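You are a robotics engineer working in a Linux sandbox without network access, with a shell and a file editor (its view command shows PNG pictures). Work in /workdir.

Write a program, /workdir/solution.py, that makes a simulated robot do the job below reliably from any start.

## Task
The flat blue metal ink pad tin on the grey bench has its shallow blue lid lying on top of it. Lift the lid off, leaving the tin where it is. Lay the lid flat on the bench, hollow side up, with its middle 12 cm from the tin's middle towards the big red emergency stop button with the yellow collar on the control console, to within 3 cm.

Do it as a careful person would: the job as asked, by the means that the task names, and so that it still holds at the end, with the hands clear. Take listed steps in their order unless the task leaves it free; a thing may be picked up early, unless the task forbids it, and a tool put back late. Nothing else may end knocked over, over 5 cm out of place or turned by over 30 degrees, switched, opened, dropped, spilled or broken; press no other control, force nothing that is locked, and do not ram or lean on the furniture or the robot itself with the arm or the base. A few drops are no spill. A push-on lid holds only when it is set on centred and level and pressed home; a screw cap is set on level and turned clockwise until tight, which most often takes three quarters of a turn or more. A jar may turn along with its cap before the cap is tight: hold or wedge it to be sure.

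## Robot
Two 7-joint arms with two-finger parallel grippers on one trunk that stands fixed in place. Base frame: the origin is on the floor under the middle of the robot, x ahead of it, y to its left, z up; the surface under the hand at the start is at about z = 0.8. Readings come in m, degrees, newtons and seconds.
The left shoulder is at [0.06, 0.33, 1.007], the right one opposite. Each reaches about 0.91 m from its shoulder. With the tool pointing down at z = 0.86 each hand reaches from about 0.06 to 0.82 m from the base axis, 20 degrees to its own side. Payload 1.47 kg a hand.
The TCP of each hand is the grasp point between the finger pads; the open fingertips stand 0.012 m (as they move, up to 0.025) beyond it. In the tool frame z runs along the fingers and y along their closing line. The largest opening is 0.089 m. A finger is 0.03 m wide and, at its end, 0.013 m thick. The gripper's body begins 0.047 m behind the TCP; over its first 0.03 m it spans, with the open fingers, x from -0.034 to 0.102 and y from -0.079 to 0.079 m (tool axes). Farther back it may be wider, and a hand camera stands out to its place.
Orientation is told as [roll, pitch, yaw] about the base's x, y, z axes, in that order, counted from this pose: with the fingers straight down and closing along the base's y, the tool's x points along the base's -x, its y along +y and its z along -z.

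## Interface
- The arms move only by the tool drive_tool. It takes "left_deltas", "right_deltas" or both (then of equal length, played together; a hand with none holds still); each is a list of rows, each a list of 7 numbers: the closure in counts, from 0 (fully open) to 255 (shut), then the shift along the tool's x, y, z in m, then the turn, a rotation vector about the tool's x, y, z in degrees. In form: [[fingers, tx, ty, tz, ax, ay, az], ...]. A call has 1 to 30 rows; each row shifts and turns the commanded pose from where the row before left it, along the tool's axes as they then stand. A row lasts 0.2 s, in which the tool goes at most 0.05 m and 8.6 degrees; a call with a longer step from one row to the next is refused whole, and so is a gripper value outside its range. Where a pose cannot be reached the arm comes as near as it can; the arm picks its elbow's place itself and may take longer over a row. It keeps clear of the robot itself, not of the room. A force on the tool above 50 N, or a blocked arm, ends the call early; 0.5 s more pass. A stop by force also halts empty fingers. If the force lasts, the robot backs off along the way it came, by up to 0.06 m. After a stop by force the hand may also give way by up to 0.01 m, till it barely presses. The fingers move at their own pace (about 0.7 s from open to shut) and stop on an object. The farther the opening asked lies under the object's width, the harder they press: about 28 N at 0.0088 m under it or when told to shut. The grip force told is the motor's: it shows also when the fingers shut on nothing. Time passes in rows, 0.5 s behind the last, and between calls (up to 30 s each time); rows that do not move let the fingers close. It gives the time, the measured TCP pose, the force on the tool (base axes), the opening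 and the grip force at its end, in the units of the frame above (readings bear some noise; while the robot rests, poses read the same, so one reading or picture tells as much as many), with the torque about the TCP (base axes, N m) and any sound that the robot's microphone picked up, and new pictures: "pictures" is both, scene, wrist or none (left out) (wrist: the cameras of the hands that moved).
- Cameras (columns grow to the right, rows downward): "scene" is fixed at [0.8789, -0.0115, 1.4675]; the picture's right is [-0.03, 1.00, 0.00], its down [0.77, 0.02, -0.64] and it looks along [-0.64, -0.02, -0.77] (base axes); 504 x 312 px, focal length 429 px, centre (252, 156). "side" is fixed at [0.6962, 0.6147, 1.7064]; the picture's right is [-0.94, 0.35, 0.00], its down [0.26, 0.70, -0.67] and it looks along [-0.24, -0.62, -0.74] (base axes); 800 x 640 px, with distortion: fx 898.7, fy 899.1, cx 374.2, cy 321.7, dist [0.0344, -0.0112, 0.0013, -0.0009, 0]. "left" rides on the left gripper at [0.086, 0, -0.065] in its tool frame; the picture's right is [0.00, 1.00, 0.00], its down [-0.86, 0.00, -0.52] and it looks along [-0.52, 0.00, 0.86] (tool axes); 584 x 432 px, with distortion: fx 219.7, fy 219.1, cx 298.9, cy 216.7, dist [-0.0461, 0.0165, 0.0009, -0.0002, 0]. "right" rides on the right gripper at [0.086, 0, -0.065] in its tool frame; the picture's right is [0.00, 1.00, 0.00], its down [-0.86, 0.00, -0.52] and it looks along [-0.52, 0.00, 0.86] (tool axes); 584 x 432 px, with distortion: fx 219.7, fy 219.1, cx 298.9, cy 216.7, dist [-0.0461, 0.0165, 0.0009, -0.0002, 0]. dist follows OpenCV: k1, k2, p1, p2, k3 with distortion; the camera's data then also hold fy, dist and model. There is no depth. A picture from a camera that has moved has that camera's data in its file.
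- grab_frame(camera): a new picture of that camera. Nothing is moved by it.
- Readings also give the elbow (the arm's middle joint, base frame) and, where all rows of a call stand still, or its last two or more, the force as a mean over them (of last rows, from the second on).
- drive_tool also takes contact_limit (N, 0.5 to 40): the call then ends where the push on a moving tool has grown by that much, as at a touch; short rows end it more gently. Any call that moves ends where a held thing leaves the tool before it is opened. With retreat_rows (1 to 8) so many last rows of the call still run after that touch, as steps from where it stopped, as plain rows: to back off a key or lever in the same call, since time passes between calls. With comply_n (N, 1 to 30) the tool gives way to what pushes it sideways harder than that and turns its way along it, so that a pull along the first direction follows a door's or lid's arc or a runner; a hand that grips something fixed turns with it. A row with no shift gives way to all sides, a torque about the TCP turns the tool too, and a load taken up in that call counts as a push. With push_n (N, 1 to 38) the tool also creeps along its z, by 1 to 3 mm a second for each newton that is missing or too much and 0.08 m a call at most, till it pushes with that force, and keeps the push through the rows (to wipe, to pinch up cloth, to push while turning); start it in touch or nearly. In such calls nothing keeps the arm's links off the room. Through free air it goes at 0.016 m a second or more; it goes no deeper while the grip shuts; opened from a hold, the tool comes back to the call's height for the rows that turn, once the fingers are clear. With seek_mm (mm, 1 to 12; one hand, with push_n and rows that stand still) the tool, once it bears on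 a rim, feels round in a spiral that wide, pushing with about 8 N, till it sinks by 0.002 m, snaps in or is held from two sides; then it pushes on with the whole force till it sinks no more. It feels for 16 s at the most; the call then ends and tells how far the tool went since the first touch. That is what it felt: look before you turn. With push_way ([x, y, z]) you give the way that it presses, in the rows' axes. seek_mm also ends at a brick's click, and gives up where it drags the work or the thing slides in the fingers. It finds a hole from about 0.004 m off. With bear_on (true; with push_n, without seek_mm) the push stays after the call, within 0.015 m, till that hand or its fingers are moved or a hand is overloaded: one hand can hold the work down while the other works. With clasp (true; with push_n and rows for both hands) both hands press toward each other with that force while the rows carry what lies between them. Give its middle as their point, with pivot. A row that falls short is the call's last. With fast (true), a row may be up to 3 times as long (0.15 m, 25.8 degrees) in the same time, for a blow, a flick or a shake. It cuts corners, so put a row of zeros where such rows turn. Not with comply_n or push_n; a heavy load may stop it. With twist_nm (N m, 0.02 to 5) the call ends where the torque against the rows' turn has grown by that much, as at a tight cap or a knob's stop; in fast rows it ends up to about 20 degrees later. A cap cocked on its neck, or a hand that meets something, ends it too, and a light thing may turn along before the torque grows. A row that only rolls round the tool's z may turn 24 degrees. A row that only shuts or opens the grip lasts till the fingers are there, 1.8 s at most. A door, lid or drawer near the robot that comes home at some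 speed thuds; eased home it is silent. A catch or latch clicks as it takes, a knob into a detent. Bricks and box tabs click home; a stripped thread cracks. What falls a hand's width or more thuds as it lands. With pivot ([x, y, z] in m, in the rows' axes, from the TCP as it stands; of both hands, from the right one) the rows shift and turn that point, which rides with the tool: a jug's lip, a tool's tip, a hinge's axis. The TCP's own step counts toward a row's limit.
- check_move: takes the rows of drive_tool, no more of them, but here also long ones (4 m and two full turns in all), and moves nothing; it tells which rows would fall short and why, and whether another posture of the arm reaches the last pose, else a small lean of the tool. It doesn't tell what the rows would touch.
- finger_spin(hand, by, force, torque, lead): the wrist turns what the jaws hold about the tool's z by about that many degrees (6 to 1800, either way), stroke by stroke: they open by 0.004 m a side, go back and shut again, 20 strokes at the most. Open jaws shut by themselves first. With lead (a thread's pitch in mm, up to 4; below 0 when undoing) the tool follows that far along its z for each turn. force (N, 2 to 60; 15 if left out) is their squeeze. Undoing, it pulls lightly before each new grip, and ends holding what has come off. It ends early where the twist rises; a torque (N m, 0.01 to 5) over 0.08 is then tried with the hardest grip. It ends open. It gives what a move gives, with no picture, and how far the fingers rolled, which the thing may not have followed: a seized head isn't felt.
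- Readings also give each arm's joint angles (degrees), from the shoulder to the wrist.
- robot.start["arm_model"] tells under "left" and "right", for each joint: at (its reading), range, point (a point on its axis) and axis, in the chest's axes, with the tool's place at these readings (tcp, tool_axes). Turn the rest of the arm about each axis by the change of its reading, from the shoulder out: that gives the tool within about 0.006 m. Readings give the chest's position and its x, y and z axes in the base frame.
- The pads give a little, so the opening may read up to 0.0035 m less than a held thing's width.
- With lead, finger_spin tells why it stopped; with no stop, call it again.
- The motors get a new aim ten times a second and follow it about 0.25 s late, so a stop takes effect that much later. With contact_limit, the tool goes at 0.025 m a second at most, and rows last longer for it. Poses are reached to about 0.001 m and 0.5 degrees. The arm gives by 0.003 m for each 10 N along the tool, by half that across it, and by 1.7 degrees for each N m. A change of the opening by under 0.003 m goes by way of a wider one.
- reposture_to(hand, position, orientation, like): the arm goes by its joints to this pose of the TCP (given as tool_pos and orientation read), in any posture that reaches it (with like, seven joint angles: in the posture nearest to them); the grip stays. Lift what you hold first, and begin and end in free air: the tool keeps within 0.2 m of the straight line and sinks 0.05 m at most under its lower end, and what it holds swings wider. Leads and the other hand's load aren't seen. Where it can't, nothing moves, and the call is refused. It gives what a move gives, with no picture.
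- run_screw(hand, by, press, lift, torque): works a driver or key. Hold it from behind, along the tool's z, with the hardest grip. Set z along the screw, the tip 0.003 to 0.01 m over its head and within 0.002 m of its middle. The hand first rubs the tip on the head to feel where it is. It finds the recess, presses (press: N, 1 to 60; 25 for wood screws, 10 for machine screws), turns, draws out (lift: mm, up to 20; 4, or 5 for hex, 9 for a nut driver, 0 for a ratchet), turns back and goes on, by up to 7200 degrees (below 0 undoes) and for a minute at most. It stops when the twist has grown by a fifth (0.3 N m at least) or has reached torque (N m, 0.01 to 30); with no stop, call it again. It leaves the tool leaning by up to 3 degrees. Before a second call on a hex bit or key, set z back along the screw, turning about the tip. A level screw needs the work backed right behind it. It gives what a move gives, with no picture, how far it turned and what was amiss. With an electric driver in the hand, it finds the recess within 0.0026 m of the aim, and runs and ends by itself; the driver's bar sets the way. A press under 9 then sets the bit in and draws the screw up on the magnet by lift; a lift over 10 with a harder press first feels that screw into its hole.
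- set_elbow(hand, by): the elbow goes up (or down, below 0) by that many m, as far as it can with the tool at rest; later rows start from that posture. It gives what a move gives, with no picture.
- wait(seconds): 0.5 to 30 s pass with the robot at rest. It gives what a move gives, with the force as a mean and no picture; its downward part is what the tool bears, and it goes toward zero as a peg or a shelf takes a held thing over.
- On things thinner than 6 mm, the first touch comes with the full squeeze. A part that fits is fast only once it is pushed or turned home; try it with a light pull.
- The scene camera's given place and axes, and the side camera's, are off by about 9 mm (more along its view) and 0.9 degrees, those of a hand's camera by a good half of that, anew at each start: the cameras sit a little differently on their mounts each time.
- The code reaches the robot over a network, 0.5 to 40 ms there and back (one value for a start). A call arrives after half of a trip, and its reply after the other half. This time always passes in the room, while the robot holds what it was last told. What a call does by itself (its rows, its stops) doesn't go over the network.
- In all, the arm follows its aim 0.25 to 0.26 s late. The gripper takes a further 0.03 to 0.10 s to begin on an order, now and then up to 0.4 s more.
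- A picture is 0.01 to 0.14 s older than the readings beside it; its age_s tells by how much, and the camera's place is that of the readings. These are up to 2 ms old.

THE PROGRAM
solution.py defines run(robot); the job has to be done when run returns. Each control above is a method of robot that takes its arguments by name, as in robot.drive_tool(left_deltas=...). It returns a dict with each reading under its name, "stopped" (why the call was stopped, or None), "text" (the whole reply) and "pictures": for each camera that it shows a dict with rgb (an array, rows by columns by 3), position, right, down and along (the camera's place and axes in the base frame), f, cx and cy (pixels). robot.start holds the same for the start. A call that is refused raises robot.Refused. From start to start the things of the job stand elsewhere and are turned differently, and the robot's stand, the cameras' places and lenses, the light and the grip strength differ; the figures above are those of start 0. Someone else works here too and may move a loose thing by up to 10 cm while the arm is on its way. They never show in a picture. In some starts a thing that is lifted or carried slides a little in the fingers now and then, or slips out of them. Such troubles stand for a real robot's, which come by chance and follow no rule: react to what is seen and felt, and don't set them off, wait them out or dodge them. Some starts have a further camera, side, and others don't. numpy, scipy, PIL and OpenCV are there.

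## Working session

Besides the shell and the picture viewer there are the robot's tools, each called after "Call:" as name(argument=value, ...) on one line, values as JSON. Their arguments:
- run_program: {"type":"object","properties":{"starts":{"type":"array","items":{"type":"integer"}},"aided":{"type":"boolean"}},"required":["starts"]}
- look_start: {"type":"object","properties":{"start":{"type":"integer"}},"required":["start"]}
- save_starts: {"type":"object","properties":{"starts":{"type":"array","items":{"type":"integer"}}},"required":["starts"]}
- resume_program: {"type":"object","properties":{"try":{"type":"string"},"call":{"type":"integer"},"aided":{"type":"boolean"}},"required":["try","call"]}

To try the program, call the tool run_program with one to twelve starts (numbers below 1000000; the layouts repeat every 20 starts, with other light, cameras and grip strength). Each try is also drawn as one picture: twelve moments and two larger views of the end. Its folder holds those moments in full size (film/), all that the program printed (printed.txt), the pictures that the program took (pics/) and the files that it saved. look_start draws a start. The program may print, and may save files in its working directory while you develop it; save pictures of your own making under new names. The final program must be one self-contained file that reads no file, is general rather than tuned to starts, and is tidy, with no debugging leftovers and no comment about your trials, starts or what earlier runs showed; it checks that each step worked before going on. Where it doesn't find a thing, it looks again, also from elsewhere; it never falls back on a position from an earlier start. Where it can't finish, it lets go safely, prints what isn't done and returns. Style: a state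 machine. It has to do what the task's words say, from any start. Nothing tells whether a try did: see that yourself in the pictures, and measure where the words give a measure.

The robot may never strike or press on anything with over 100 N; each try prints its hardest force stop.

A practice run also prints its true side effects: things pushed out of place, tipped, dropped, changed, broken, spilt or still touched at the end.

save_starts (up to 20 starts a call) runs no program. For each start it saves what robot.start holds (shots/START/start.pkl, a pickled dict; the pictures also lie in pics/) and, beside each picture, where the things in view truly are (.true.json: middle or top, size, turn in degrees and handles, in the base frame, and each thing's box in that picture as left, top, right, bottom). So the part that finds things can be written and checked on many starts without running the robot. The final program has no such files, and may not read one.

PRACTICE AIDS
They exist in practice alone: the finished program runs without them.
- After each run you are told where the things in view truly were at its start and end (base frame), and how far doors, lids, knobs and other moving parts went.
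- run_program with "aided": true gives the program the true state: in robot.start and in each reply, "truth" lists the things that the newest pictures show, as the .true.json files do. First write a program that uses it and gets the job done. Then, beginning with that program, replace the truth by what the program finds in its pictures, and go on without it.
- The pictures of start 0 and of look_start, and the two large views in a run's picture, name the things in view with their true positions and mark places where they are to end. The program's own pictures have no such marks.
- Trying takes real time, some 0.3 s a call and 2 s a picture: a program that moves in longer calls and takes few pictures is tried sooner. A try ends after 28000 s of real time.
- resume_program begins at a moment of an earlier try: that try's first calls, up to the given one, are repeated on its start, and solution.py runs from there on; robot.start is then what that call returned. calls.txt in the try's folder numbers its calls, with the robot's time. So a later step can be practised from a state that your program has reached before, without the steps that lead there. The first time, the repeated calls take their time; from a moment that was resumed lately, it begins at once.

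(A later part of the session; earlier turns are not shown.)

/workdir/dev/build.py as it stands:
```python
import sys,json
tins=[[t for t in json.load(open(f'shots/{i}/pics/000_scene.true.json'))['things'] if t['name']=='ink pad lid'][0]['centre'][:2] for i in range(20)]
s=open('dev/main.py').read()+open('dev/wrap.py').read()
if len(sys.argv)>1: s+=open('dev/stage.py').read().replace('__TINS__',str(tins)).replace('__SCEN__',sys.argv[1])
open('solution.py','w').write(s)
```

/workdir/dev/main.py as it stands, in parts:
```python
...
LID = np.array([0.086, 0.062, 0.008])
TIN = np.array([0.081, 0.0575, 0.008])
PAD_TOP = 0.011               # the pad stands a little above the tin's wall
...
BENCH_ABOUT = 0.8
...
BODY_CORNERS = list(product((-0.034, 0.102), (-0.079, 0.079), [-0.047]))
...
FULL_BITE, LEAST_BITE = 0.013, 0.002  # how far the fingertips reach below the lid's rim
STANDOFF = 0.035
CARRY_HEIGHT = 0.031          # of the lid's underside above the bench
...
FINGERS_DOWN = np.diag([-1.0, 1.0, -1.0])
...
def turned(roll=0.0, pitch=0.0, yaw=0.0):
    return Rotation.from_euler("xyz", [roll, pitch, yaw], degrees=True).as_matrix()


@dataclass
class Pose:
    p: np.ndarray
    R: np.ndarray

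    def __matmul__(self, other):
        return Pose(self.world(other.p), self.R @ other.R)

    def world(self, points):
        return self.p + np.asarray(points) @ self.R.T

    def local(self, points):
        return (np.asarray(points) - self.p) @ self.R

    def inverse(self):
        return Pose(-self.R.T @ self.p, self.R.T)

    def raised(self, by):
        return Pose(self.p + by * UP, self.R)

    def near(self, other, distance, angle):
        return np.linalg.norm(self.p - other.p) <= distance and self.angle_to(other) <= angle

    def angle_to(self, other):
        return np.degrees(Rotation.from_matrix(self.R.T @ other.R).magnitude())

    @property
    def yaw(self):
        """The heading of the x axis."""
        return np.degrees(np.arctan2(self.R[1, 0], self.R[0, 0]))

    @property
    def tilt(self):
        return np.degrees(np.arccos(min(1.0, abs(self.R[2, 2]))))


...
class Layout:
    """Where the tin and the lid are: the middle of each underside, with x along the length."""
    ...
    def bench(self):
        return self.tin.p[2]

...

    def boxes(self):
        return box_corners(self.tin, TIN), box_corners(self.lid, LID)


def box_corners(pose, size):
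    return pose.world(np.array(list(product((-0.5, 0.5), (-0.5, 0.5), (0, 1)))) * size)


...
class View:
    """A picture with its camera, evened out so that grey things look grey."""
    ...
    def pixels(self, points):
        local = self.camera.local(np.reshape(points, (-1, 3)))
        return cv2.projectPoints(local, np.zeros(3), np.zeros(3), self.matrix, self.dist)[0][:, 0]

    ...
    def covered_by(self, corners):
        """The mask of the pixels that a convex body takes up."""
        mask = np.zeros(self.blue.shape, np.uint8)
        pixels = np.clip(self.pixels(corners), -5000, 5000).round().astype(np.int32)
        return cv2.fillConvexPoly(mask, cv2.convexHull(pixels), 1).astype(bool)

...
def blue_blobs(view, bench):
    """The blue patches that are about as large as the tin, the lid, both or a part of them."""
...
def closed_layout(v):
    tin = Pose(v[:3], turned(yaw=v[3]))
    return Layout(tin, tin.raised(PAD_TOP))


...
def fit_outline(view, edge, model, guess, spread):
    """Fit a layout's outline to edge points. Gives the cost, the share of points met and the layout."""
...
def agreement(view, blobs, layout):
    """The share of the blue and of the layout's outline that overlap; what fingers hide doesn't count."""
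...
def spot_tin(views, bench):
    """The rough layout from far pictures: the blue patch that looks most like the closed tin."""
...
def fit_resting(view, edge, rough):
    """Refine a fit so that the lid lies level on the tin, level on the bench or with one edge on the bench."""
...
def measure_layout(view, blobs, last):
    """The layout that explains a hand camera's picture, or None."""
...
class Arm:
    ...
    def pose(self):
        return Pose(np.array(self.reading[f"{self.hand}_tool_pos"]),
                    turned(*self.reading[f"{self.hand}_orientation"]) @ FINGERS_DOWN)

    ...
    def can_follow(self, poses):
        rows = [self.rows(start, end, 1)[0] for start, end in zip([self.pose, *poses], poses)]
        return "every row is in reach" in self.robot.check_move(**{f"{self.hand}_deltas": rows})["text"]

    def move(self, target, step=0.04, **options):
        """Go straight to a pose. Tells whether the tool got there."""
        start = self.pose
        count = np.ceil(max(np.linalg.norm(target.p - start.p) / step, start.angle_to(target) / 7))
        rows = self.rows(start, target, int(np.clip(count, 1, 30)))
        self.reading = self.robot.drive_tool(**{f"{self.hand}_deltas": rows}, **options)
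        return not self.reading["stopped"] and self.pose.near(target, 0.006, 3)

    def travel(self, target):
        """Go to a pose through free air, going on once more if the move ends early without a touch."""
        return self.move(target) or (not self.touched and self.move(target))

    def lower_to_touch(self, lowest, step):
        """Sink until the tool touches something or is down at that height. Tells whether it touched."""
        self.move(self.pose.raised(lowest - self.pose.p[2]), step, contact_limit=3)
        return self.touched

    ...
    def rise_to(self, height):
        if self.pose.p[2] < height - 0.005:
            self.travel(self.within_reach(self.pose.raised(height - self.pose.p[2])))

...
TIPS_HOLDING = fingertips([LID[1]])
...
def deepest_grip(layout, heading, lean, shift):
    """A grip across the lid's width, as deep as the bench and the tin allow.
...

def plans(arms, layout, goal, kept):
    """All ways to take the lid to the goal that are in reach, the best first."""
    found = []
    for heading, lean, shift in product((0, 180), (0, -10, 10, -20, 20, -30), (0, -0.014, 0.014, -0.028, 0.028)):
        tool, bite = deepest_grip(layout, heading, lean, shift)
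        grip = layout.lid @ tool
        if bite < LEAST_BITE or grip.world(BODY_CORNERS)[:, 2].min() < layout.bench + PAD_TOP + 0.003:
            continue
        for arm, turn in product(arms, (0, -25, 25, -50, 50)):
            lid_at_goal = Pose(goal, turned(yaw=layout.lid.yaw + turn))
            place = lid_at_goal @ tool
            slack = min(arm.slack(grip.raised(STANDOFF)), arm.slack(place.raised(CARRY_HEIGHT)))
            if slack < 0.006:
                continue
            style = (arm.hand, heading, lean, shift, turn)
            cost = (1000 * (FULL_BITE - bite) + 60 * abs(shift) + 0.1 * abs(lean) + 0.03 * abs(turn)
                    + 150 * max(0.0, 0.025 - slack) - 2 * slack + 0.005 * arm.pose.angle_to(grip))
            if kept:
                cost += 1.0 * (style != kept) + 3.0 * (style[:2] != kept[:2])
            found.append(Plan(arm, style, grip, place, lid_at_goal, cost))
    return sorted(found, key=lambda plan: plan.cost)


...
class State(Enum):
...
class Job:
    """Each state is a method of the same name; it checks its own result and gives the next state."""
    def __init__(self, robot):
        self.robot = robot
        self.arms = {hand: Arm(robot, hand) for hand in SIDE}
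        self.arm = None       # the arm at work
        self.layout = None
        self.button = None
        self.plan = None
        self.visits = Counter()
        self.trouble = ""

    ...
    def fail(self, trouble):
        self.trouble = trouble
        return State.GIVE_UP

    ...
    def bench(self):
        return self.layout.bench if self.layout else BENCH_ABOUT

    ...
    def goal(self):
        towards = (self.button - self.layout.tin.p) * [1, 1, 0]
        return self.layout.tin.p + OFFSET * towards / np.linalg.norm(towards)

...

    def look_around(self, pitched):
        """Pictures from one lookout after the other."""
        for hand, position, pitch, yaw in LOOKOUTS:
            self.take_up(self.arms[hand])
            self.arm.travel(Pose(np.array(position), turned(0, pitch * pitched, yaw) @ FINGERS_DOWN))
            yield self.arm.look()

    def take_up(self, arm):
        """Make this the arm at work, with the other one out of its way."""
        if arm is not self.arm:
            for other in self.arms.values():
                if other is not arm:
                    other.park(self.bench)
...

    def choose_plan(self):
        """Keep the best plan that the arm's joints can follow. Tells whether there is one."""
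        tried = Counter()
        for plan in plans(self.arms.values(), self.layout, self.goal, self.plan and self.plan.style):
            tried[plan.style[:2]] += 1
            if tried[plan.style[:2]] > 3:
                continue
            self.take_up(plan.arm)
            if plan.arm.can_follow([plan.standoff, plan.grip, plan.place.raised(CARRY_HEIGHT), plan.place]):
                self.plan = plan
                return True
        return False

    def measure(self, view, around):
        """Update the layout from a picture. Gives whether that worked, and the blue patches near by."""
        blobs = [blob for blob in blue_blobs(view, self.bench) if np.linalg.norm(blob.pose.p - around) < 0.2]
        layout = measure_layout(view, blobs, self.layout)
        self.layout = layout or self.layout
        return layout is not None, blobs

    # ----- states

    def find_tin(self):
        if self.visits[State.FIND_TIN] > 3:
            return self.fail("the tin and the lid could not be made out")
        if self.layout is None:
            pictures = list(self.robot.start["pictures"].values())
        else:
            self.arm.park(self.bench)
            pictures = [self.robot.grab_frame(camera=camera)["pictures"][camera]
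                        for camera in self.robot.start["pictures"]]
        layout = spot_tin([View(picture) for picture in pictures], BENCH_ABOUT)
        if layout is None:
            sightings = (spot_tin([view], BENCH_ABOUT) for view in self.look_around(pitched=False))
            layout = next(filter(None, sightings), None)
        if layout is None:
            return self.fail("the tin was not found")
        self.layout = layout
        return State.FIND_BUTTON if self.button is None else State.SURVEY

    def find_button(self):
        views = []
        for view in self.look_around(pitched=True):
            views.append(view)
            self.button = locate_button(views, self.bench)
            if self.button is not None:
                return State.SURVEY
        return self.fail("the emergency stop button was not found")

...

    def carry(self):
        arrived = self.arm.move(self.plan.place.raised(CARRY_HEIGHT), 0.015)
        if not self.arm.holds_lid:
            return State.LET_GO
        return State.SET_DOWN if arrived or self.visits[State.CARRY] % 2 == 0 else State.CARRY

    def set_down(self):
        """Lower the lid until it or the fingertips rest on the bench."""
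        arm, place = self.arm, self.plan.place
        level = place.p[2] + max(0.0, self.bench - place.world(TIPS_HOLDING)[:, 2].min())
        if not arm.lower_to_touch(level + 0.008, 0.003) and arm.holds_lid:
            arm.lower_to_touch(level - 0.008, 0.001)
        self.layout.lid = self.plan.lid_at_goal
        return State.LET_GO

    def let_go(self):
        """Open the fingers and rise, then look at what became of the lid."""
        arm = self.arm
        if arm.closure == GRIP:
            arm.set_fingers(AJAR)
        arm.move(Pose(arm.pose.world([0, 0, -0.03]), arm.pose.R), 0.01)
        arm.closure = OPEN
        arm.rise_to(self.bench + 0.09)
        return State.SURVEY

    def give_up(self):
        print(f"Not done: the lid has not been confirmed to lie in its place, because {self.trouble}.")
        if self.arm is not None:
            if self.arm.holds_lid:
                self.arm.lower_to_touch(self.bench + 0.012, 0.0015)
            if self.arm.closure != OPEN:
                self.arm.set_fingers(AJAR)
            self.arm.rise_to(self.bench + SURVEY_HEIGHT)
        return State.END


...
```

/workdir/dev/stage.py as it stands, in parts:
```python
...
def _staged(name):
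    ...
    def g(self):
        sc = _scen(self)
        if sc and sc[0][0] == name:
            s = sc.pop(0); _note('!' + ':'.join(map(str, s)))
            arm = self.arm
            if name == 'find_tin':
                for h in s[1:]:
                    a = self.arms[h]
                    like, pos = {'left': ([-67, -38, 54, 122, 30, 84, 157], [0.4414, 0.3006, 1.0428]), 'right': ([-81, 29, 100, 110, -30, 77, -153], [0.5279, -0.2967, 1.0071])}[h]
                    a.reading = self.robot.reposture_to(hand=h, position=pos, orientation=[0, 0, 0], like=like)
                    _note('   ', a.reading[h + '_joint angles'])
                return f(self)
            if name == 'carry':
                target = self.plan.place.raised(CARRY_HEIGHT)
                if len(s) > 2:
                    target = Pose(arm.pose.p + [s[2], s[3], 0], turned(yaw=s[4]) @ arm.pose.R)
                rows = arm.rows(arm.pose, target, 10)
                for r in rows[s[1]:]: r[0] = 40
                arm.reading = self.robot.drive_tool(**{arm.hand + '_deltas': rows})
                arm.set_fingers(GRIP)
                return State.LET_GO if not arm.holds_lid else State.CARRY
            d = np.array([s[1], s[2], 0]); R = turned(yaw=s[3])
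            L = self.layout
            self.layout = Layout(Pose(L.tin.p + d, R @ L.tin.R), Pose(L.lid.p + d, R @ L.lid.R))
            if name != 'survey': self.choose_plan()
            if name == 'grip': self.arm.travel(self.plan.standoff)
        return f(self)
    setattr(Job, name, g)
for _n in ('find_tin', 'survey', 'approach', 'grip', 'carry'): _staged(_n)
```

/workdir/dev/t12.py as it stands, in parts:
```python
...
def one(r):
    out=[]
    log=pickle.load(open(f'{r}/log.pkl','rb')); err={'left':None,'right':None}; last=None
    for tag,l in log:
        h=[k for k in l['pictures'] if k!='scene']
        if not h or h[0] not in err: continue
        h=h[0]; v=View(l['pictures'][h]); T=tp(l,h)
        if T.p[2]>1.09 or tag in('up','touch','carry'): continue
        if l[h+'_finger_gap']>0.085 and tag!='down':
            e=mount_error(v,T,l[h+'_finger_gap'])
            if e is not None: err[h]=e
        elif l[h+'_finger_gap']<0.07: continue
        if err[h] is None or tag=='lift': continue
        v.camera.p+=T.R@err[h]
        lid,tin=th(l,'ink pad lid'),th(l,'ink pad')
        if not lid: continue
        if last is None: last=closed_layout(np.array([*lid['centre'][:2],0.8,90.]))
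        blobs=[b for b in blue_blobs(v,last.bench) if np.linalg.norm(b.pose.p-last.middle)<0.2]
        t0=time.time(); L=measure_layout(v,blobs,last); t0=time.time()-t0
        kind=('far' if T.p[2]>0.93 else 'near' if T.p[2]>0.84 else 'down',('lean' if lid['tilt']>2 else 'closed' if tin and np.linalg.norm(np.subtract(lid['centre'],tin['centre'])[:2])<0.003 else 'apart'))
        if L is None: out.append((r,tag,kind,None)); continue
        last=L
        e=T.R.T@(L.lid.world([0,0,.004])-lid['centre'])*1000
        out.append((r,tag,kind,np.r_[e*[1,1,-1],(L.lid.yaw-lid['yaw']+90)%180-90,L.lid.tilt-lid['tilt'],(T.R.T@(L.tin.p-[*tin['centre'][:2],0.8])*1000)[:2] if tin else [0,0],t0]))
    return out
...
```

View /workdir/runs/011_start44/film.png

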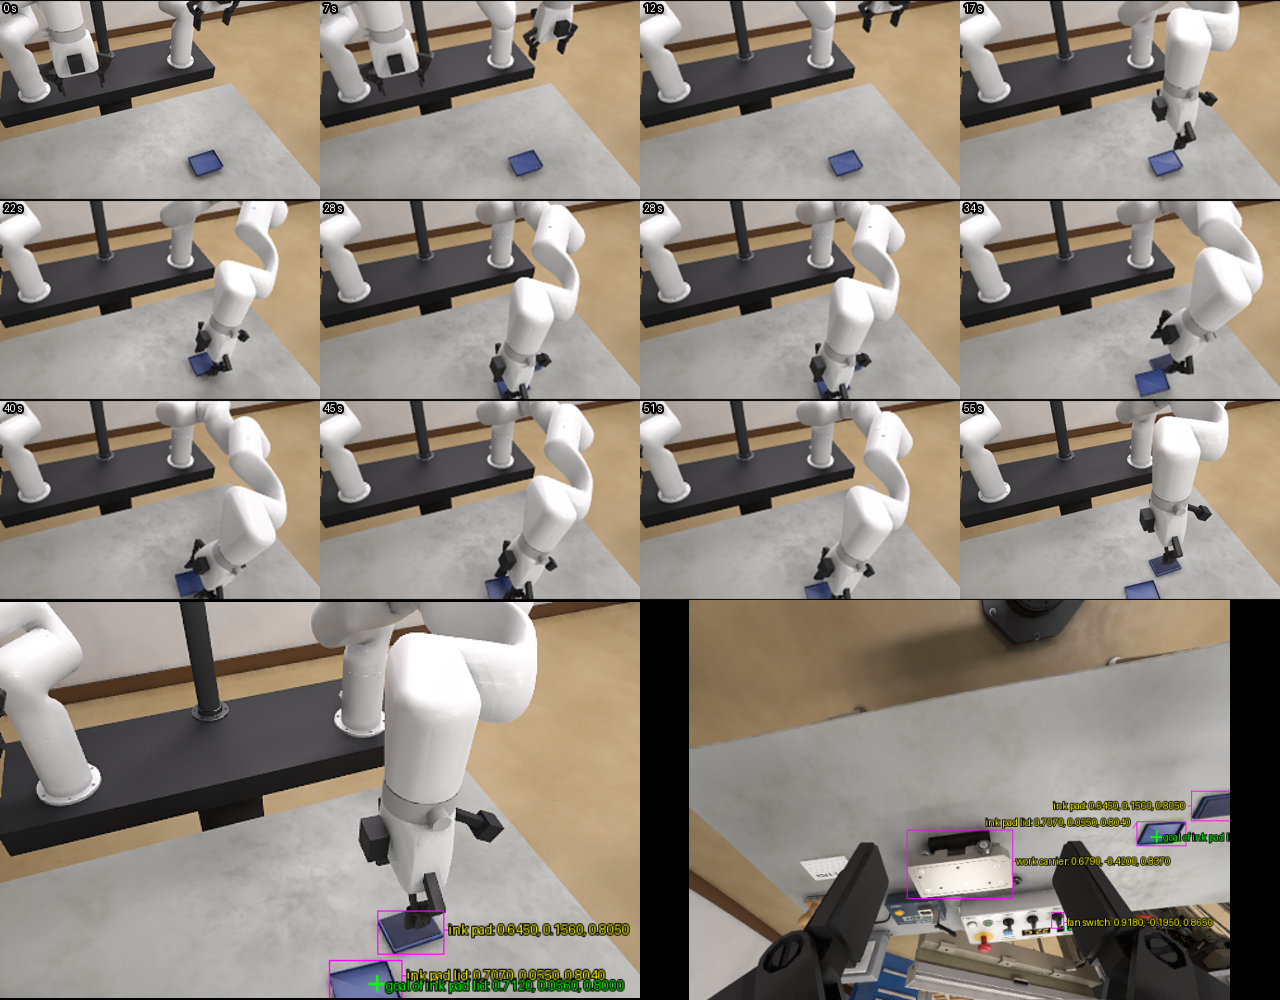

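```bash
cd /workdir && sed -n 1,62p dev/main.py; sed -n '/^def closed_layout/,/^# ---.*finding the button/p' dev/main.py; python -m pyflakes dev/main.py 2>&1 | head; awk 'length>110' dev/main.py | wc -l; awk '{print length}' dev/main.py | sort -n | tail -1
```

```text
"""Lift the lid off the ink pad tin and lay it on the bench, hollow side up,
12 cm from the tin towards the emergency stop button.

The lid is gripped across its width and carried level, without being turned over.
Units are metres and degrees; poses are in the base frame unless said otherwise.
"""

from collections import Counter
from dataclasses import dataclass
from enum import Enum, auto
from itertools import combinations, product

import cv2
import numpy as np
from scipy.ndimage import gaussian_filter1d, map_coordinates
from scipy.optimize import least_squares
from scipy.spatial.transform import Rotation

# The job
OFFSET = 0.12                 # from the tin's middle to the lid's middle
TOLERANCE = 0.03
WELL_PLACED = 0.004           # a lid that lies farther off than this is laid again

# The things: length, width, height
LID = np.array([0.086, 0.062, 0.008])
TIN = np.array([0.081, 0.0575, 0.008])
PAD_TOP = 0.011               # the pad stands a little above the tin's wall
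RED_IN_BLUE = 0.5             # the paint's colour: red less this much blue is even in light and shade
COLLAR_RADIUS = 0.018         # a ring that lies on the button's yellow collar
COLLAR_DEPTH = 0.030          # the collar lies this far below the middle of the red part
BENCH_ABOUT = 0.8

# The gripper: closure in counts, and how far the tips stand beyond the TCP at each gap
OPEN, AJAR, GRIP = 0, 36, 115
AJAR_GAP = 0.077
TIP_GAPS = [0.054, 0.061, 0.068, 0.079, 0.089]
TIP_LENGTHS = [0.0224, 0.0210, 0.0195, 0.0160, 0.0120]
FINGER_WIDTH, FINGER_THICKNESS = 0.030, 0.013
BODY_CORNERS = list(product((-0.034, 0.102), (-0.079, 0.079), [-0.047]))
PAD_END, PAD_INSET = 0.0107, 0.0008   # an open finger's pad, as the hand camera sees it

# The handling
FULL_BITE, LEAST_BITE = 0.013, 0.002  # how far the fingertips reach below the lid's rim
STANDOFF = 0.035
CARRY_HEIGHT = 0.031          # of the lid's underside above the bench
SURVEY_HEIGHT = 0.17
MOST_VISITS = 12              # to any one state

UP = np.array([0.0, 0.0, 1.0])
FINGERS_DOWN = np.diag([-1.0, 1.0, -1.0])
SIDE = {"left": 1.0, "right": -1.0}

# Places to look around from: hand, position, pitch, yaw
LOOKOUTS = [
    ("right", (0.50, -0.12, 1.15), -28, -25),
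    ("right", (0.52, -0.42, 1.15), -28, -10),
    ("right", (0.60, -0.27, 1.12), -20, -20),
    ("right", (0.42, -0.40, 1.20), -25, -50),
    ("left", (0.50, 0.12, 1.15), -28, 0),
    ("left", (0.52, 0.40, 1.15), -28, 15),
]

def closed_layout(v):
    tin = Pose(v[:3], turned(yaw=v[3]))
    return Layout(tin, tin.raised(PAD_TOP))


def free_layout(v):
    return Layout(Pose(v[:3], turned(yaw=v[3])), Pose(v[4:7], turned(v[8], v[9], v[7])))


def resting_layout(v, on_tin):
    tin, R = Pose(v[:3], turned(yaw=v[3])), turned(v[7], v[8], v[6])
    height = PAD_TOP if on_tin else np.abs(R[2, :2]) @ LID[:2] / 2
    return Layout(tin, Pose(np.array([v[4], v[5], v[2] + height]), R))


def fit_outline(view, edge, model, guess, spread):
    """Fit a layout's outline to edge points. Gives the cost, the share of points met and the layout."""
    guess, spread = np.array(guess, float), np.array(spread)

    def misses(steps):
        tin, lid = model(guess + steps * spread).boxes()
        return np.append(np.minimum(view.outside(edge, tin), view.outside(edge, lid)), steps)

    steps = np.zeros(len(guess))
    for loss, scale in (("soft_l1", 2.0), ("cauchy", 0.7)):
        fit = least_squares(misses, steps, loss=loss, f_scale=scale, max_nfev=25, ftol=1e-4)
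        steps = fit.x
    layout = model(guess + steps * spread)
    close = max(1.3, 0.001 * view.f / np.linalg.norm(layout.lid.p - view.camera.p))
    return fit.cost, np.mean(np.abs(fit.fun[:len(edge)]) < close), layout


def fit_closed(view, edge, blob):
    return fit_outline(view, edge, closed_layout, [*blob.pose.p, blob.pose.yaw], [0.02, 0.02, 0.01, 20])


def agreement(view, blobs, layout):
    """The share of the blue and of the layout's outline that overlap; what fingers hide doesn't count."""
    tin, lid = (view.covered_by(corners) for corners in layout.boxes())
    blue = np.any([blob.mask for blob in blobs], axis=0)
    model = (tin | lid) & ~view.dark
    if (lid & blue).sum() < 0.6 * cv2.contourArea(cv2.convexHull(np.float32(view.pixels(layout.boxes()[1])))):
        return 0.0
    return (model & blue).sum() / (model | blue).sum()


def spot_tin(views, bench):
    """The rough layout from far pictures: the blue patch that looks most like the closed tin."""
    best, best_score = None, 0.7
    for view in views:
        for blob in blue_blobs(view, bench):
            edge = view.edge(blob.mask)
            if blob.area < 0.6 or len(edge) < 30 or np.linalg.norm(blob.pose.p[:2]) > 0.95:
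                continue
            _, met, layout = fit_closed(view, view.undistorted(edge), blob)
            score = agreement(view, [blob], layout) * (1 + met) / 2 - 3 * abs(layout.bench - bench)
            if score > best_score:
                best, best_score = closed_layout(np.append(blob.pose.p, layout.tin.yaw)), score
    return best


def free_guesses(blobs, last):
    """Pairs of places, (tin, lid), from which to fit things that don't lie neatly on each other."""
    def opposite(pose):
        centre = np.average([blob.pose.p for blob in blobs], axis=0, weights=[blob.area for blob in blobs])
        return [Pose(2 * centre - pose.p, turned(yaw=pose.yaw + turn)) for turn in (0, -30, 30, 90)]

    pairs = [(last.tin, last.lid)]
    if len(blobs) > 1:
        pairs += [(blobs[0].pose, blobs[1].pose), (blobs[1].pose, blobs[0].pose)]
    pairs += [(last.tin, blob.pose) for blob in blobs[:2]]
    pairs += [(last.tin, lid) for lid in opposite(last.tin)]
    pairs += [(tin, last.lid) for tin in opposite(last.lid)]
    return pairs


def fit_free(view, edge, blobs, last):
    """The best fit with the lid anywhere; where fits are as good, the tin has stayed in its place."""
    fits = []
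    for tin, lid in free_guesses(blobs, last):
        guess = [*tin.p[:2], last.bench, tin.yaw, *lid.p[:2], last.bench + PAD_TOP / 2, lid.yaw, 0, 0]
        cost, met, layout = fit_outline(view, edge, free_layout, guess,
                                        [0.003, 0.003, 0, 3, 0.02, 0.02, 0.005, 20, 8, 8])
        moved = np.linalg.norm(layout.tin.p - last.tin.p) > 0.01
        fits.append((cost + 5 * moved, layout))
        if met > 0.95 and not moved:
            break
    return min(fits, key=lambda fit: fit[0])[1]


def fit_resting(view, edge, rough):
    """Refine a fit so that the lid lies level on the tin, level on the bench or with one edge on the bench."""
    tin, lid = rough.tin, rough.lid
    leans = lid.tilt > 4
    on_tin = not leans and np.all(np.abs(tin.local(lid.p)[:2]) < TIN[:2] / 2)
    roll, pitch, yaw = Rotation.from_matrix(lid.R).as_euler("xyz", degrees=True) * [leans, leans, 1]
    return fit_outline(view, edge, lambda v: resting_layout(v, on_tin),
                       [*tin.p, tin.yaw, *lid.p[:2], yaw, roll, pitch],
                       [0.003, 0.003, 0.002, 3, 0.01, 0.01, 5, 4 * leans, 4 * leans])


def measure_layout(view, blobs, last):
    """The layout that explains a hand camera's picture, or None."""
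    edge = np.vstack([view.edge(blob.mask, 220) for blob in blobs]) if blobs else []
    if len(edge) < 60:
        return None
    edge = view.undistorted(edge)

    _, met, layout = fit_closed(view, edge, blobs[0])
    if met < 0.93:
        _, met, layout = fit_resting(view, edge, fit_free(view, edge, blobs, last))
    if met < 0.85 or agreement(view, blobs, layout) < 0.85:
        return None
    if layout.lid.R[:, 0] @ last.lid.R[:, 0] < 0:
        layout.lid.R = layout.lid.R @ turned(yaw=180)
    return layout


def tin_in_place(view, tin):
    """Whether no bare bench shows where the tin should be."""
    mask = view.covered_by(box_corners(tin, TIN - [0.006, 0.006, 0]))
    return (mask & view.bare).sum() <= 0.04 * mask.sum()


def hollow_side_up(view, lid):
    """Whether the inside of a wall shows as a band that differs from the floor next to it."""
    contrasts = []
    for axis, side in product((0, 1), (-1, 1)):
        wall = np.zeros((15, 3))
        wall[:, axis] = side * (LID[axis] / 2 - 0.001)
        wall[:, 1 - axis] = np.linspace(-0.35, 0.35, 15) * LID[1 - axis]
        floor = wall.copy()
        floor[:, axis] -= side * 0.005
        wall[:, 2], floor[:, 2] = LID[2] / 2, 0.001
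        shades = [view.sample(view.rgb.mean(2), view.pixels(lid.world(line))) for line in (wall, floor)]
        contrasts.append(abs(np.median(shades[0] / (shades[1] + 1e-6)) - 1))
    return max(contrasts) > 0.1


# --------------------------------------------------------------------------- finding the button
python3.13: No module named pyflakes
2
113
```

```bash
cd /workdir && cp dev/main.py dev/main_v1.py && python - <<'E'
s=open('dev/main.py').read()
def rep(a,b):
    global s
    assert s.count(a)==1,(s.count(a),a)
    s=s.replace(a,b)
def between(a,b,new):
    global s
    i=s.index(a); j=s.index(b,i); s=s[:i]+new+s[j:]

rep('''    def boxes(self):
''','''    @property
    def stacked(self):
        return np.linalg.norm((self.lid.p - self.tin.p)[:2]) < 0.02

    def boxes(self):
''')
between("def closed_layout(v):","def fit_outline(",'''def closed_layout(x, y, bench, yaw):
    """The lid lies squarely on the tin."""
    tin = Pose(np.array([x, y, bench]), turned(yaw=yaw))
    return Layout(tin, tin.raised(PAD_TOP))


def free_layout(x, y, bench, yaw, lid_x, lid_y, lid_z, lid_roll, lid_pitch, lid_yaw):
    """The lid is anywhere."""
    return Layout(Pose(np.array([x, y, bench]), turned(yaw=yaw)),
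                  Pose(np.array([lid_x, lid_y, lid_z]), turned(lid_roll, lid_pitch, lid_yaw)))


def resting_layout(on_tin, x, y, bench, yaw, lid_x, lid_y, *lid_angles):
    """The lid lies on the tin's pad, or its lowest corner is on the bench."""
    height = PAD_TOP if on_tin else np.abs(turned(*lid_angles)[2, :2]) @ LID[:2] / 2
    return free_layout(x, y, bench, yaw, lid_x, lid_y, bench + height, *lid_angles)


''')
rep("model(guess + steps * spread).boxes()","model(*guess + steps * spread).boxes()")
rep("layout = model(guess + steps * spread)","layout = model(*guess + steps * spread)")
rep('''    """Fit a layout's outline to edge points. Gives the cost, the share of points met and the layout."""''',
'''    """Fit a layout's outline to edge points; spread tells how far each value may be from its guess.

    Gives the cost, the share of the points that the outline meets, and the layout.
    """''')
rep("closed_layout(np.append(blob.pose.p, layout.tin.yaw))","closed_layout(*blob.pose.p, layout.tin.yaw)")
rep("last.bench + PAD_TOP / 2, lid.yaw, 0, 0]","last.bench + PAD_TOP / 2, 0, 0, lid.yaw]")
rep("[0.003, 0.003, 0, 3, 0.02, 0.02, 0.005, 20, 8, 8]","[0.003, 0.003, 0, 3, 0.02, 0.02, 0.005, 8, 8, 20]")
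between("def fit_resting(","def measure_layout(",'''def fit_resting(view, edge, rough):
    """Refine a fit so that the lid lies level on the tin, lies level on the bench or leans."""
    tin, lid = rough.tin, rough.lid
    if lid.tilt > 4:
        on_tin, angles, tilt_spread = False, Rotation.from_matrix(lid.R).as_euler("xyz", degrees=True), 4
    else:
        on_tin, angles, tilt_spread = all(np.abs(tin.local(lid.p)[:2]) < TIN[:2] / 2), (0, 0, lid.yaw), 0
    return fit_outline(view, edge, partial(resting_layout, on_tin), [*tin.p, tin.yaw, *lid.p[:2], *angles],
                       [0.003, 0.003, 0.002, 3, 0.01, 0.01, tilt_spread, tilt_spread, 5])


''')
rep("from itertools import","from functools import partial\nfrom itertools import")
rep('''    if met < 0.93:
''','''    if met < 0.93 or not last.stacked:
''')
between("def agreement(","def spot_tin(",'''def agreement(view, blobs, layout):
    """The share of the blue and of the layout's outline that overlap; what fingers hide doesn't count.

    It is zero unless most of the lid is in sight.
    """
    tin, lid = (view.covered_by(corners) for corners in layout.boxes())
    whole_lid = cv2.contourArea(cv2.convexHull(np.float32(view.pixels(box_corners(layout.lid, LID)))))
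    if (lid & view.blue).sum() < 0.6 * whole_lid:
        return 0.0
    model = (tin | lid) & ~view.dark
    return (model & view.blue).sum() / np.any([model, *(blob.mask for blob in blobs)], axis=0).sum()


''')
rep("def spot_tin(views, bench):","def spot_tin(views):")
rep("for blob in blue_blobs(view, bench):\n            edge","for blob in blue_blobs(view, BENCH_ABOUT):\n            edge")
rep("3 * abs(layout.bench - bench)","3 * abs(layout.bench - BENCH_ABOUT)")
rep("spot_tin([View(picture) for picture in pictures], BENCH_ABOUT)","spot_tin([View(picture) for picture in pictures])")
rep("spot_tin([view], BENCH_ABOUT) for view in self.look_around(pitched=False)","spot_tin([view]) for view in self.look_around(straight_down=True)")
rep("self.look_around(pitched=True)","self.look_around(straight_down=False)")
rep("def look_around(self, pitched):","def look_around(self, straight_down):")
rep("            self.arm.travel(Pose(np.array(position), turned(0, pitch * pitched, yaw) @ FINGERS_DOWN))\n",
"            axes = turned(0, 0 if straight_down else pitch, yaw) @ FINGERS_DOWN\n            self.arm.travel(Pose(np.array(position), axes))\n")

between("@dataclass\nclass Plan:","    @property\n    def standoff",'''@dataclass
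class Plan:
    arm: Arm
    way: tuple                # the hand and its heading
    hold: tuple               # the tool's lean, and its shift along the lid
    turn: float               # of the lid on the way
    grip: Pose                # the tool, with the lid where it lies
    place: Pose               # the tool, with the lid flat on the bench at the goal
    lid_at_goal: Pose
    cost: float

    @property
    def style(self):
        return *self.way, *self.hold, self.turn

''')
between("def plans(","# ------",'''def plans(arms, layout, goal):
    """All ways within reach to take the lid to the goal. A deep, central, upright grip costs least."""
    for heading, lean, shift in product(HEADINGS, LEANS, SHIFTS):
        tool, bite = deepest_grip(layout, heading, lean, shift)
        grip = layout.lid @ tool
        if bite < LEAST_BITE or grip.world(BODY_CORNERS)[:, 2].min() < layout.bench + PAD_TOP + 0.003:
            continue
        for arm, turn in product(arms, TURNS):
            lid_at_goal = Pose(goal, turned(yaw=layout.lid.yaw + turn))
            place = lid_at_goal @ tool
            slack = min(arm.slack(grip.raised(STANDOFF)), arm.slack(place.raised(CARRY_HEIGHT)))
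            if slack >= 0.006:
                cost = (1000 * (FULL_BITE - bite) + 60 * abs(shift) + 0.1 * abs(lean) + 0.03 * abs(turn)
                        + 150 * max(0.0, 0.025 - slack) - 2 * slack + 0.005 * arm.pose.angle_to(grip))
                yield Plan(arm, (arm.hand, heading), (lean, shift), turn, grip, place, lid_at_goal, cost)


''')
rep('''MOST_VISITS = 12              # to any one state
''','''MOST_VISITS = 12              # to any one state

# The grips to choose from: the tool's heading and lean against the lid, its shift along the lid,
# and the turn that the lid may be given on the way to keep it within reach
HEADINGS = (0, 180)
LEANS = (0, -10, 10, -20, 20, -30)
SHIFTS = (0, -0.014, 0.014, -0.028, 0.028)
TURNS = (0, -25, 25, -50, 50)
''')
between("    def choose_plan(self):","    def measure(",'''    def choose_plan(self):
        """Keep the best plan that the arm's joints can follow. Tells whether there is one.

        The present plan is preferred; a grip that has been used without finishing the job is avoided.
        """
        def cost(plan):
            kept = self.plan or plan
            change = (plan.style != kept.style) + 3 * (plan.way != kept.way)
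            return plan.cost + change + 2 * self.grips_used[plan.way, plan.hold]

        checked = Counter()
        for plan in sorted(plans(self.arms.values(), self.layout, self.goal), key=cost):
            checked[plan.way] += 1
            if checked[plan.way] > 3:
                continue
            self.take_up(plan.arm)
            if plan.arm.can_follow([plan.standoff, plan.grip, plan.place.raised(CARRY_HEIGHT), plan.place]):
                self.plan = plan
                return True
        return False

''')
rep("        self.visits = Counter()\n","        self.grips_used = Counter()\n        self.visits = Counter()\n")
between("    def carry(self):","    def let_go(",'''    def carry(self):
        """Take the lid, low and level, to above the goal. Where that fails, it is set down short."""
        arm, above = self.arm, self.plan.place.raised(CARRY_HEIGHT)
        for _ in range(2):
            if arm.move(above, 0.015) or arm.touched or not arm.holds_lid:
                break
        return State.SET_DOWN if arm.holds_lid else State.LET_GO

    def set_down(self):
        """Lower the lid until it or the fingertips rest on the bench."""
        arm, place = self.arm, self.plan.place
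        level = place.p[2] + max(0.0, self.bench - place.world(TIPS_HOLDING)[:, 2].min())
        for height, step in ((0.008, 0.003), (-0.008, 0.001), (-0.02, 0.001)):
            if arm.lower_to_touch(level + height, step) or not arm.holds_lid:
                break
        self.layout.lid = self.plan.lid_at_goal
        return State.LET_GO

''')
rep('''        arm.rise_to(self.bench + 0.09)
''','''        arm.rise_to(self.bench + 0.09)
        self.grips_used[self.plan.way, self.plan.hold] += 1
''')
rep('''    def find_tin(self):
''','''    def find_tin(self):
        """Find the tin in the pictures of all cameras, else from the lookouts."""
''')
rep('''    def find_button(self):
''','''    def find_button(self):
        """Look towards the console from more and more places, until two of them show the button."""
''')
rep('''    def give_up(self):
''','''    def give_up(self):
        """Say what isn't done, put down what the hand holds and take the hand away."""
''')
open('dev/main.py','w').write(s)

s=open('dev/stage.py').read()
s=s.replace("            if name == 'find_tin':\n","""            if s[1] == 'blind':      # the next n measurements fail
                self.blind = s[2]; return f(self)
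            if s[1] == 'pass': return f(self)
            if s[1] == 'nopics':
                self.robot.start = {**self.robot.start, 'pictures': {k: {**p, 'rgb': p['rgb'] * 0 + 128} for k, p in self.robot.start['pictures'].items()}}
                return f(self)
            if s[1] == 'nobutton':
                global locate_button
                orig = locate_button
                locate_button = lambda views, bench: orig(views[s[2]:], bench)
                return f(self)
            if s[1] == 'off':
                self.plan.place.p[:2] += s[2:4]; return f(self)
            if s[1] == 'giveup': return self.fail('staged')
            if name == 'find_tin':
""")
s=s.replace("for _n in ('find_tin',","""_m = Job.measure
def _measure(self, view, around):
    if getattr(self, 'blind', 0):
        self.blind -= 1; return False, []
    return _m(self, view, around)
Job.measure = _measure
for _n in ('find_button', 'set_down', 'find_tin',""")
open('dev/stage.py','w').write(s)
for f in ('t12','t8'):
    s=open(f'dev/{f}.py').read().replace("closed_layout(np.array([*lid['centre'][:2],0.8,90.]))","closed_layout(*lid['centre'][:2],0.8,90.)"); open(f'dev/{f}.py','w').write(s)
E
OMP_NUM_THREADS=1 python dev/t12.py "[0.5]"
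python dev/build.py "{0:[('carry','off',0.006,-0.008)],7:[('carry','off',-0.006,0.01)],1:[('find_tin','nopics'),('find_button','nobutton',2)],8:[('set_down','pass'),('survey','blind',5)],13:[('set_down','giveup')],16:[('approach','blind',1),('carry',2,0.10,0.0,0)],2:[('carry',7,0.09,0.0,0)],11:[('carry',5,-0.02,0.12,40)],17:[('carry',3),('carry',4),('carry','off',0.0,0.012)]}"
```

```text
k 0.5 none: []
   ('down', 'apart') 3 [ 0.7  0.3  0.3 -0.1  0.  -0.5  0.4  0.6] [1.3 0.3 0.5 0.2 0.  2.7 0.2 0.3] [1.7 0.7 0.8 0.4 0.  4.3 0.7 0.9]
   ('down', 'closed') 64 [ 0.2 -0.   0.2 -0.1  0.   0.2 -0.   0.1] [0.4 0.2 0.4 0.3 0.  0.4 0.2 0. ] [0.9 0.7 1.  0.9 0.  0.9 0.7 0.2]
   ('down', 'lean') 8 [ 0.6 -0.1  0.5  0.1 -0.2 -0.9 -0.1  1.2] [0.6 0.2 0.3 0.5 0.9 1.8 0.7 1.5] [1.9 0.4 1.1 1.  2.3 4.2 1.2 5. ]
   ('far', 'apart') 66 [ 1.3 -0.5 -0.5 -0.1  0.   1.1 -0.3  1.1] [1.  1.  1.1 0.4 0.  1.1 0.9 0.6] [3.2 2.5 3.3 1.  0.  3.4 2.1 2.9]
   ('far', 'closed') 62 [ 0.6 -0.2 -1.6 -0.1  0.   0.6 -0.2  0.1] [1.  0.9 0.8 0.4 0.  1.  0.9 0. ] [3.  2.5 2.9 0.9 0.  3.  2.5 0.2]
   ('far', 'lean') 10 [ 0.9 -0.3 -0.3  0.1  0.2  0.9 -0.3  0.9] [1.2 0.8 0.7 0.6 0.9 0.8 0.7 0.3] [3.5 1.7 1.6 1.1 1.6 2.7 1.1 1.6]
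   ('near', 'apart') 25 [ 0.9 -0.4 -0.3  0.   0.  -0.1  0.1  0.9] [0.7 0.7 1.2 0.3 0.  0.9 0.9 1.2] [2.3 2.1 3.4 0.5 0.  1.8 1.7 5.6]
   ('near', 'closed') 67 [ 0.4 -0.1 -0.1 -0.1  0.   0.4 -0.1  0.1] [0.6 0.3 0.7 0.3 0.  0.6 0.3 0. ] [3.  1.  3.3 0.8 0.  3.  1.  0.2]
   ('near', 'lean') 10 [ 0.4 -0.2  0.  -0.  -0.1  0.1 -0.2  1. ] [0.7 0.2 0.9 0.5 0.5 0.7 0.6 1. ] [1.3 0.5 2.3 1.  0.7 1.3 1.1 3.7]
```

Call:
run_program(starts=[20,27,41,48,33,36,22,31,77], aided=true)

```text
start 20: the program ran to its end; ended at 51 s after 48 calls; force stops 0; side effects: none; picture: runs/012_start20/film.png
truly, at the start (base frame, m): ink pad lid middle [0.545, 0.07, 0.815], turned -90.0 degrees; grey bench top top [0.7, -0.32, 0.8], turned -90.0 degrees; ink pad middle [0.545, 0.07, 0.805], turned -90.0 degrees; work carrier middle [0.679, -0.47, 0.837], turned -90.0 degrees
truly, at the end (base frame, m): ink pad lid middle [0.622, -0.021, 0.804], turned -89.0 degrees; grey bench top top [0.7, -0.32, 0.8], turned -90.0 degrees; ink pad middle [0.545, 0.07, 0.805], turned -90.0 degrees; main switch middle [0.918, -0.18, 0.865], turned to 90.0 degrees (shut 0.0, open 90.0); fan switch middle [0.918, -0.245, 0.865], turned to 0.0 degrees (shut 0.0, open 120.0)
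truly, parts that move: tester contact arm turns from 0 (shut) to 150 (open) degrees: 150 at the start, 150 to 150 on the way, 150 at the end; main switch turns from 0 (shut) to 90 (open) degrees: 90 at the start, 90 to 90 on the way, 90 at the end; belt switch turns from -50 (shut) to 50 (open) degrees: 0 at the start, 0 to 0 on the way, 0 at the end; fan switch turns from 0 (shut) to 120 (open) degrees: 0 at the start, 0 to 0 on the way, 0 at the end; table direction switch turns from 0 (shut) to 90 (open) degrees: 0 at the start, 0 to 0 on the way, 0 at the end
Done: the lid lies hollow side up, 1 mm from its place.

start 27: the program ran to its end; ended at 50 s after 47 calls; force stops 0; side effects: none; picture: runs/012_start27/film.png
truly, at the start (base frame, m): ink pad lid middle [0.502, 0.12, 0.815], turned -90.0 degrees; grey bench top top [0.75, -0.27, 0.8], turned -90.0 degrees; ink pad middle [0.502, 0.12, 0.805], turned -90.0 degrees
truly, at the end (base frame, m): ink pad lid middle [0.588, 0.037, 0.804], turned -89.0 degrees; grey bench top top [0.75, -0.27, 0.8], turned -90.0 degrees; ink pad middle [0.502, 0.12, 0.805], turned -90.0 degrees; work carrier middle [0.729, -0.42, 0.837], turned -90.0 degrees
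truly, parts that move: main switch turns from 0 (shut) to 90 (open) degrees: 90 at the start, 90 to 90 on the way, 90 at the end
Done: the lid lies hollow side up, 0 mm from its place.

start 41: the program ran to its end; ended at 42 s after 37 calls; force stops 0; side effects: none; picture: runs/012_start41/film.png
truly, at the start (base frame, m): ink pad lid middle [0.59, 0.07, 0.815], turned -90.0 degrees; grey bench top top [0.75, -0.32, 0.8], turned -90.0 degrees; ink pad middle [0.59, 0.07, 0.805], turned -90.0 degrees
truly, at the end (base frame, m): ink pad lid middle [0.667, -0.021, 0.804], turned -90.0 degrees; grey bench top top [0.75, -0.32, 0.8], turned -90.0 degrees; ink pad middle [0.59, 0.07, 0.805], turned -90.0 degrees; main switch middle [0.968, -0.18, 0.865], turned to 90.0 degrees (shut 0.0, open 90.0); fan switch middle [0.968, -0.245, 0.865], turned to 0.0 degrees (shut 0.0, open 120.0)
truly, parts that move: fan switch turns from 0 (shut) to 120 (open) degrees: 0 at the start, 0 to 0 on the way, 0 at the end; belt switch turns from -50 (shut) to 50 (open) degrees: 0 at the start, 0 to 0 on the way, 0 at the end; main switch turns from 0 (shut) to 90 (open) degrees: 90 at the start, 90 to 90 on the way, 90 at the end
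Done: the lid lies hollow side up, 1 mm from its place.

start 48: the program ran to its end; ended at 46 s after 44 calls; force stops 0; side effects: none; picture: runs/012_start48/film.png
truly, at the start (base frame, m): ink pad lid middle [0.559, 0.07, 0.815], turned -90.0 degrees; grey bench top top [0.65, -0.32, 0.8], turned -90.0 degrees; ink pad middle [0.559, 0.07, 0.805], turned -90.0 degrees
truly, at the end (base frame, m): ink pad lid middle [0.629, -0.027, 0.804], turned -90.0 degrees; grey bench top top [0.65, -0.32, 0.8], turned -90.0 degrees; ink pad middle [0.559, 0.07, 0.805], turned -90.0 degrees; main switch middle [0.868, -0.18, 0.865], turned to 90.0 degrees (shut 0.0, open 90.0); fan switch middle [0.868, -0.245, 0.865], turned to 0.0 degrees (shut 0.0, open 120.0); belt switch middle [0.868, -0.313, 0.865], turned to 0.0 degrees (shut -50.0, open 50.0); table direction switch middle [0.868, -0.38, 0.865], turned to 0.0 degrees (shut 0.0, open 90.0)
truly, parts that move: tester contact arm turns from 0 (shut) to 150 (open) degrees: 150 at the start, 150 to 150 on the way, 150 at the end; main switch turns from 0 (shut) to 90 (open) degrees: 90 at the start, 90 to 90 on the way, 90 at the end; fan switch turns from 0 (shut) to 120 (open) degrees: 0 at the start, 0 to 0 on the way, 0 at the end; belt switch turns from -50 (shut) to 50 (open) degrees: 0 at the start, 0 to 0 on the way, 0 at the end; table direction switch turns from 0 (shut) to 90 (open) degrees: 0 at the start, 0 to 0 on the way, 0 at the end
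Done: the lid lies hollow side up, 1 mm from its place.

start 33: the program ran to its end; ended at 27 s after 23 calls; force stops 0; side effects: none; picture: runs/012_start33/film.png
truly, at the start (base frame, m): ink pad lid middle [0.574, 0.07, 0.815], turned -90.0 degrees; grey bench top top [0.7, -0.32, 0.8], turned -90.0 degrees; ink pad middle [0.574, 0.07, 0.805], turned -90.0 degrees; work carrier middle [0.679, -0.47, 0.837], turned -90.0 degrees
truly, at the end (base frame, m): ink pad lid middle [0.649, -0.024, 0.804], turned -90.0 degrees; grey bench top top [0.7, -0.32, 0.8], turned -90.0 degrees; ink pad middle [0.574, 0.07, 0.805], turned -90.0 degrees; main switch middle [0.918, -0.18, 0.865], turned to 90.0 degrees (shut 0.0, open 90.0); fan switch middle [0.918, -0.245, 0.865], turned to 0.0 degrees (shut 0.0, open 120.0); belt switch middle [0.918, -0.313, 0.865], turned to 0.0 degrees (shut -50.0, open 50.0)
truly, parts that move: tester contact arm turns from 0 (shut) to 150 (open) degrees: 150 at the start, 150 to 150 on the way, 150 at the end; main switch turns from 0 (shut) to 90 (open) degrees: 90 at the start, 90 to 90 on the way, 90 at the end; belt switch turns from -50 (shut) to 50 (open) degrees: 0 at the start, 0 to 0 on the way, 0 at the end; table direction switch turns from 0 (shut) to 90 (open) degrees: 0 at the start, 0 to 0 on the way, 0 at the end; fan switch turns from 0 (shut) to 120 (open) degrees: 0 at the start, 0 to 0 on the way, 0 at the end
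Not done: the lid has not been confirmed to lie in its place, because staged.

start 36: the program ran to its end; ended at 56 s after 56 calls; force stops 0; side effects: none; picture: runs/012_start36/film.png
truly, at the start (base frame, m): ink pad lid middle [0.531, 0.02, 0.815], turned -90.0 degrees; grey bench top top [0.7, -0.37, 0.8], turned -90.0 degrees; ink pad middle [0.531, 0.02, 0.805], turned -90.0 degrees
truly, at the end (base frame, m): ink pad lid middle [0.609, -0.07, 0.804], turned -90.0 degrees; grey bench top top [0.7, -0.37, 0.8], turned -90.0 degrees; ink pad middle [0.531, 0.02, 0.805], turned -90.0 degrees; main switch middle [0.918, -0.23, 0.865], turned to 90.0 degrees (shut 0.0, open 90.0)
truly, parts that move: tester contact arm turns from 0 (shut) to 150 (open) degrees: 150 at the start, 150 to 150 on the way, 150 at the end; fan switch turns from 0 (shut) to 120 (open) degrees: 0 at the start, 0 to 0 on the way, 0 at the end; belt switch turns from -50 (shut) to 50 (open) degrees: 0 at the start, 0 to 0 on the way, 0 at the end; main switch turns from 0 (shut) to 90 (open) degrees: 90 at the start, 90 to 90 on the way, 90 at the end
Done: the lid lies hollow side up, 1 mm from its place.

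start 22: the program ran to its end; ended at 49 s after 43 calls; force stops 0; side effects: none; picture: runs/012_start22/film.png
truly, at the start (base frame, m): ink pad lid middle [0.466, 0.02, 0.815], turned -90.0 degrees; grey bench top top [0.7, -0.37, 0.8], turned -90.0 degrees; ink pad middle [0.466, 0.02, 0.805], turned -90.0 degrees
truly, at the end (base frame, m): ink pad lid middle [0.542, 0.019, 0.804], turned -91.0 degrees; grey bench top top [0.7, -0.37, 0.8], turned -90.0 degrees; ink pad middle [0.466, 0.02, 0.805], turned -90.0 degrees
truly, parts that move: tester contact arm turns from 0 (shut) to 150 (open) degrees: 150 at the start, 150 to 150 on the way, 150 at the end; main switch turns from 0 (shut) to 90 (open) degrees: 90 at the start, 90 to 90 on the way, 90 at the end
Not done: the lid has not been confirmed to lie in its place, because no way was found to take the lid from where it lies.

start 31: the program ran to its end; ended at 51 s after 51 calls; force stops 0; side effects: none; picture: runs/012_start31/film.png
truly, at the start (base frame, m): ink pad lid middle [0.486, 0.07, 0.815], turned -90.0 degrees; grey bench top top [0.7, -0.32, 0.8], turned -90.0 degrees; ink pad middle [0.486, 0.07, 0.805], turned -90.0 degrees; work carrier middle [0.679, -0.47, 0.837], turned -90.0 degrees
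truly, at the end (base frame, m): ink pad lid middle [0.568, -0.018, 0.804], turned -70.0 degrees; grey bench top top [0.7, -0.32, 0.8], turned -90.0 degrees; ink pad middle [0.486, 0.07, 0.805], turned -90.0 degrees
truly, parts that move: tester contact arm turns from 0 (shut) to 150 (open) degrees: 150 at the start, 150 to 150 on the way, 150 at the end; main switch turns from 0 (shut) to 90 (open) degrees: 90 at the start, 90 to 90 on the way, 90 at the end; fan switch turns from 0 (shut) to 120 (open) degrees: 0 at the start, 0 to 0 on the way, 0 at the end; belt switch turns from -50 (shut) to 50 (open) degrees: 0 at the start, 0 to 0 on the way, 0 at the end
Done: the lid lies hollow side up, 3 mm from its place.

start 77: the program ran to its end; ended at 94 s after 86 calls; force stops 0; side effects: none; picture: runs/012_start77/film.png
truly, at the start (base frame, m): ink pad lid middle [0.645, 0.083, 0.815], turned -90.0 degrees; grey bench top top [0.7, -0.37, 0.8], turned -90.0 degrees; ink pad middle [0.645, 0.083, 0.805], turned -90.0 degrees
truly, at the end (base frame, m): ink pad lid middle [0.706, -0.02, 0.804], turned -89.0 degrees; grey bench top top [0.7, -0.37, 0.8], turned -90.0 degrees; ink pad middle [0.645, 0.083, 0.805], turned -90.0 degrees; main switch middle [0.918, -0.23, 0.865], turned to 90.0 degrees (shut 0.0, open 90.0)
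truly, parts that move: tester contact arm turns from 0 (shut) to 150 (open) degrees: 150 at the start, 150 to 150 on the way, 150 at the end; main switch turns from 0 (shut) to 90 (open) degrees: 90 at the start, 90 to 90 on the way, 90 at the end; belt switch turns from -50 (shut) to 50 (open) degrees: 0 at the start, 0 to 0 on the way, 0 at the end; table direction switch turns from 0 (shut) to 90 (open) degrees: 0 at the start, 0 to 0 on the way, 0 at the end
Done: the lid lies hollow side up, 1 mm from its place.
```

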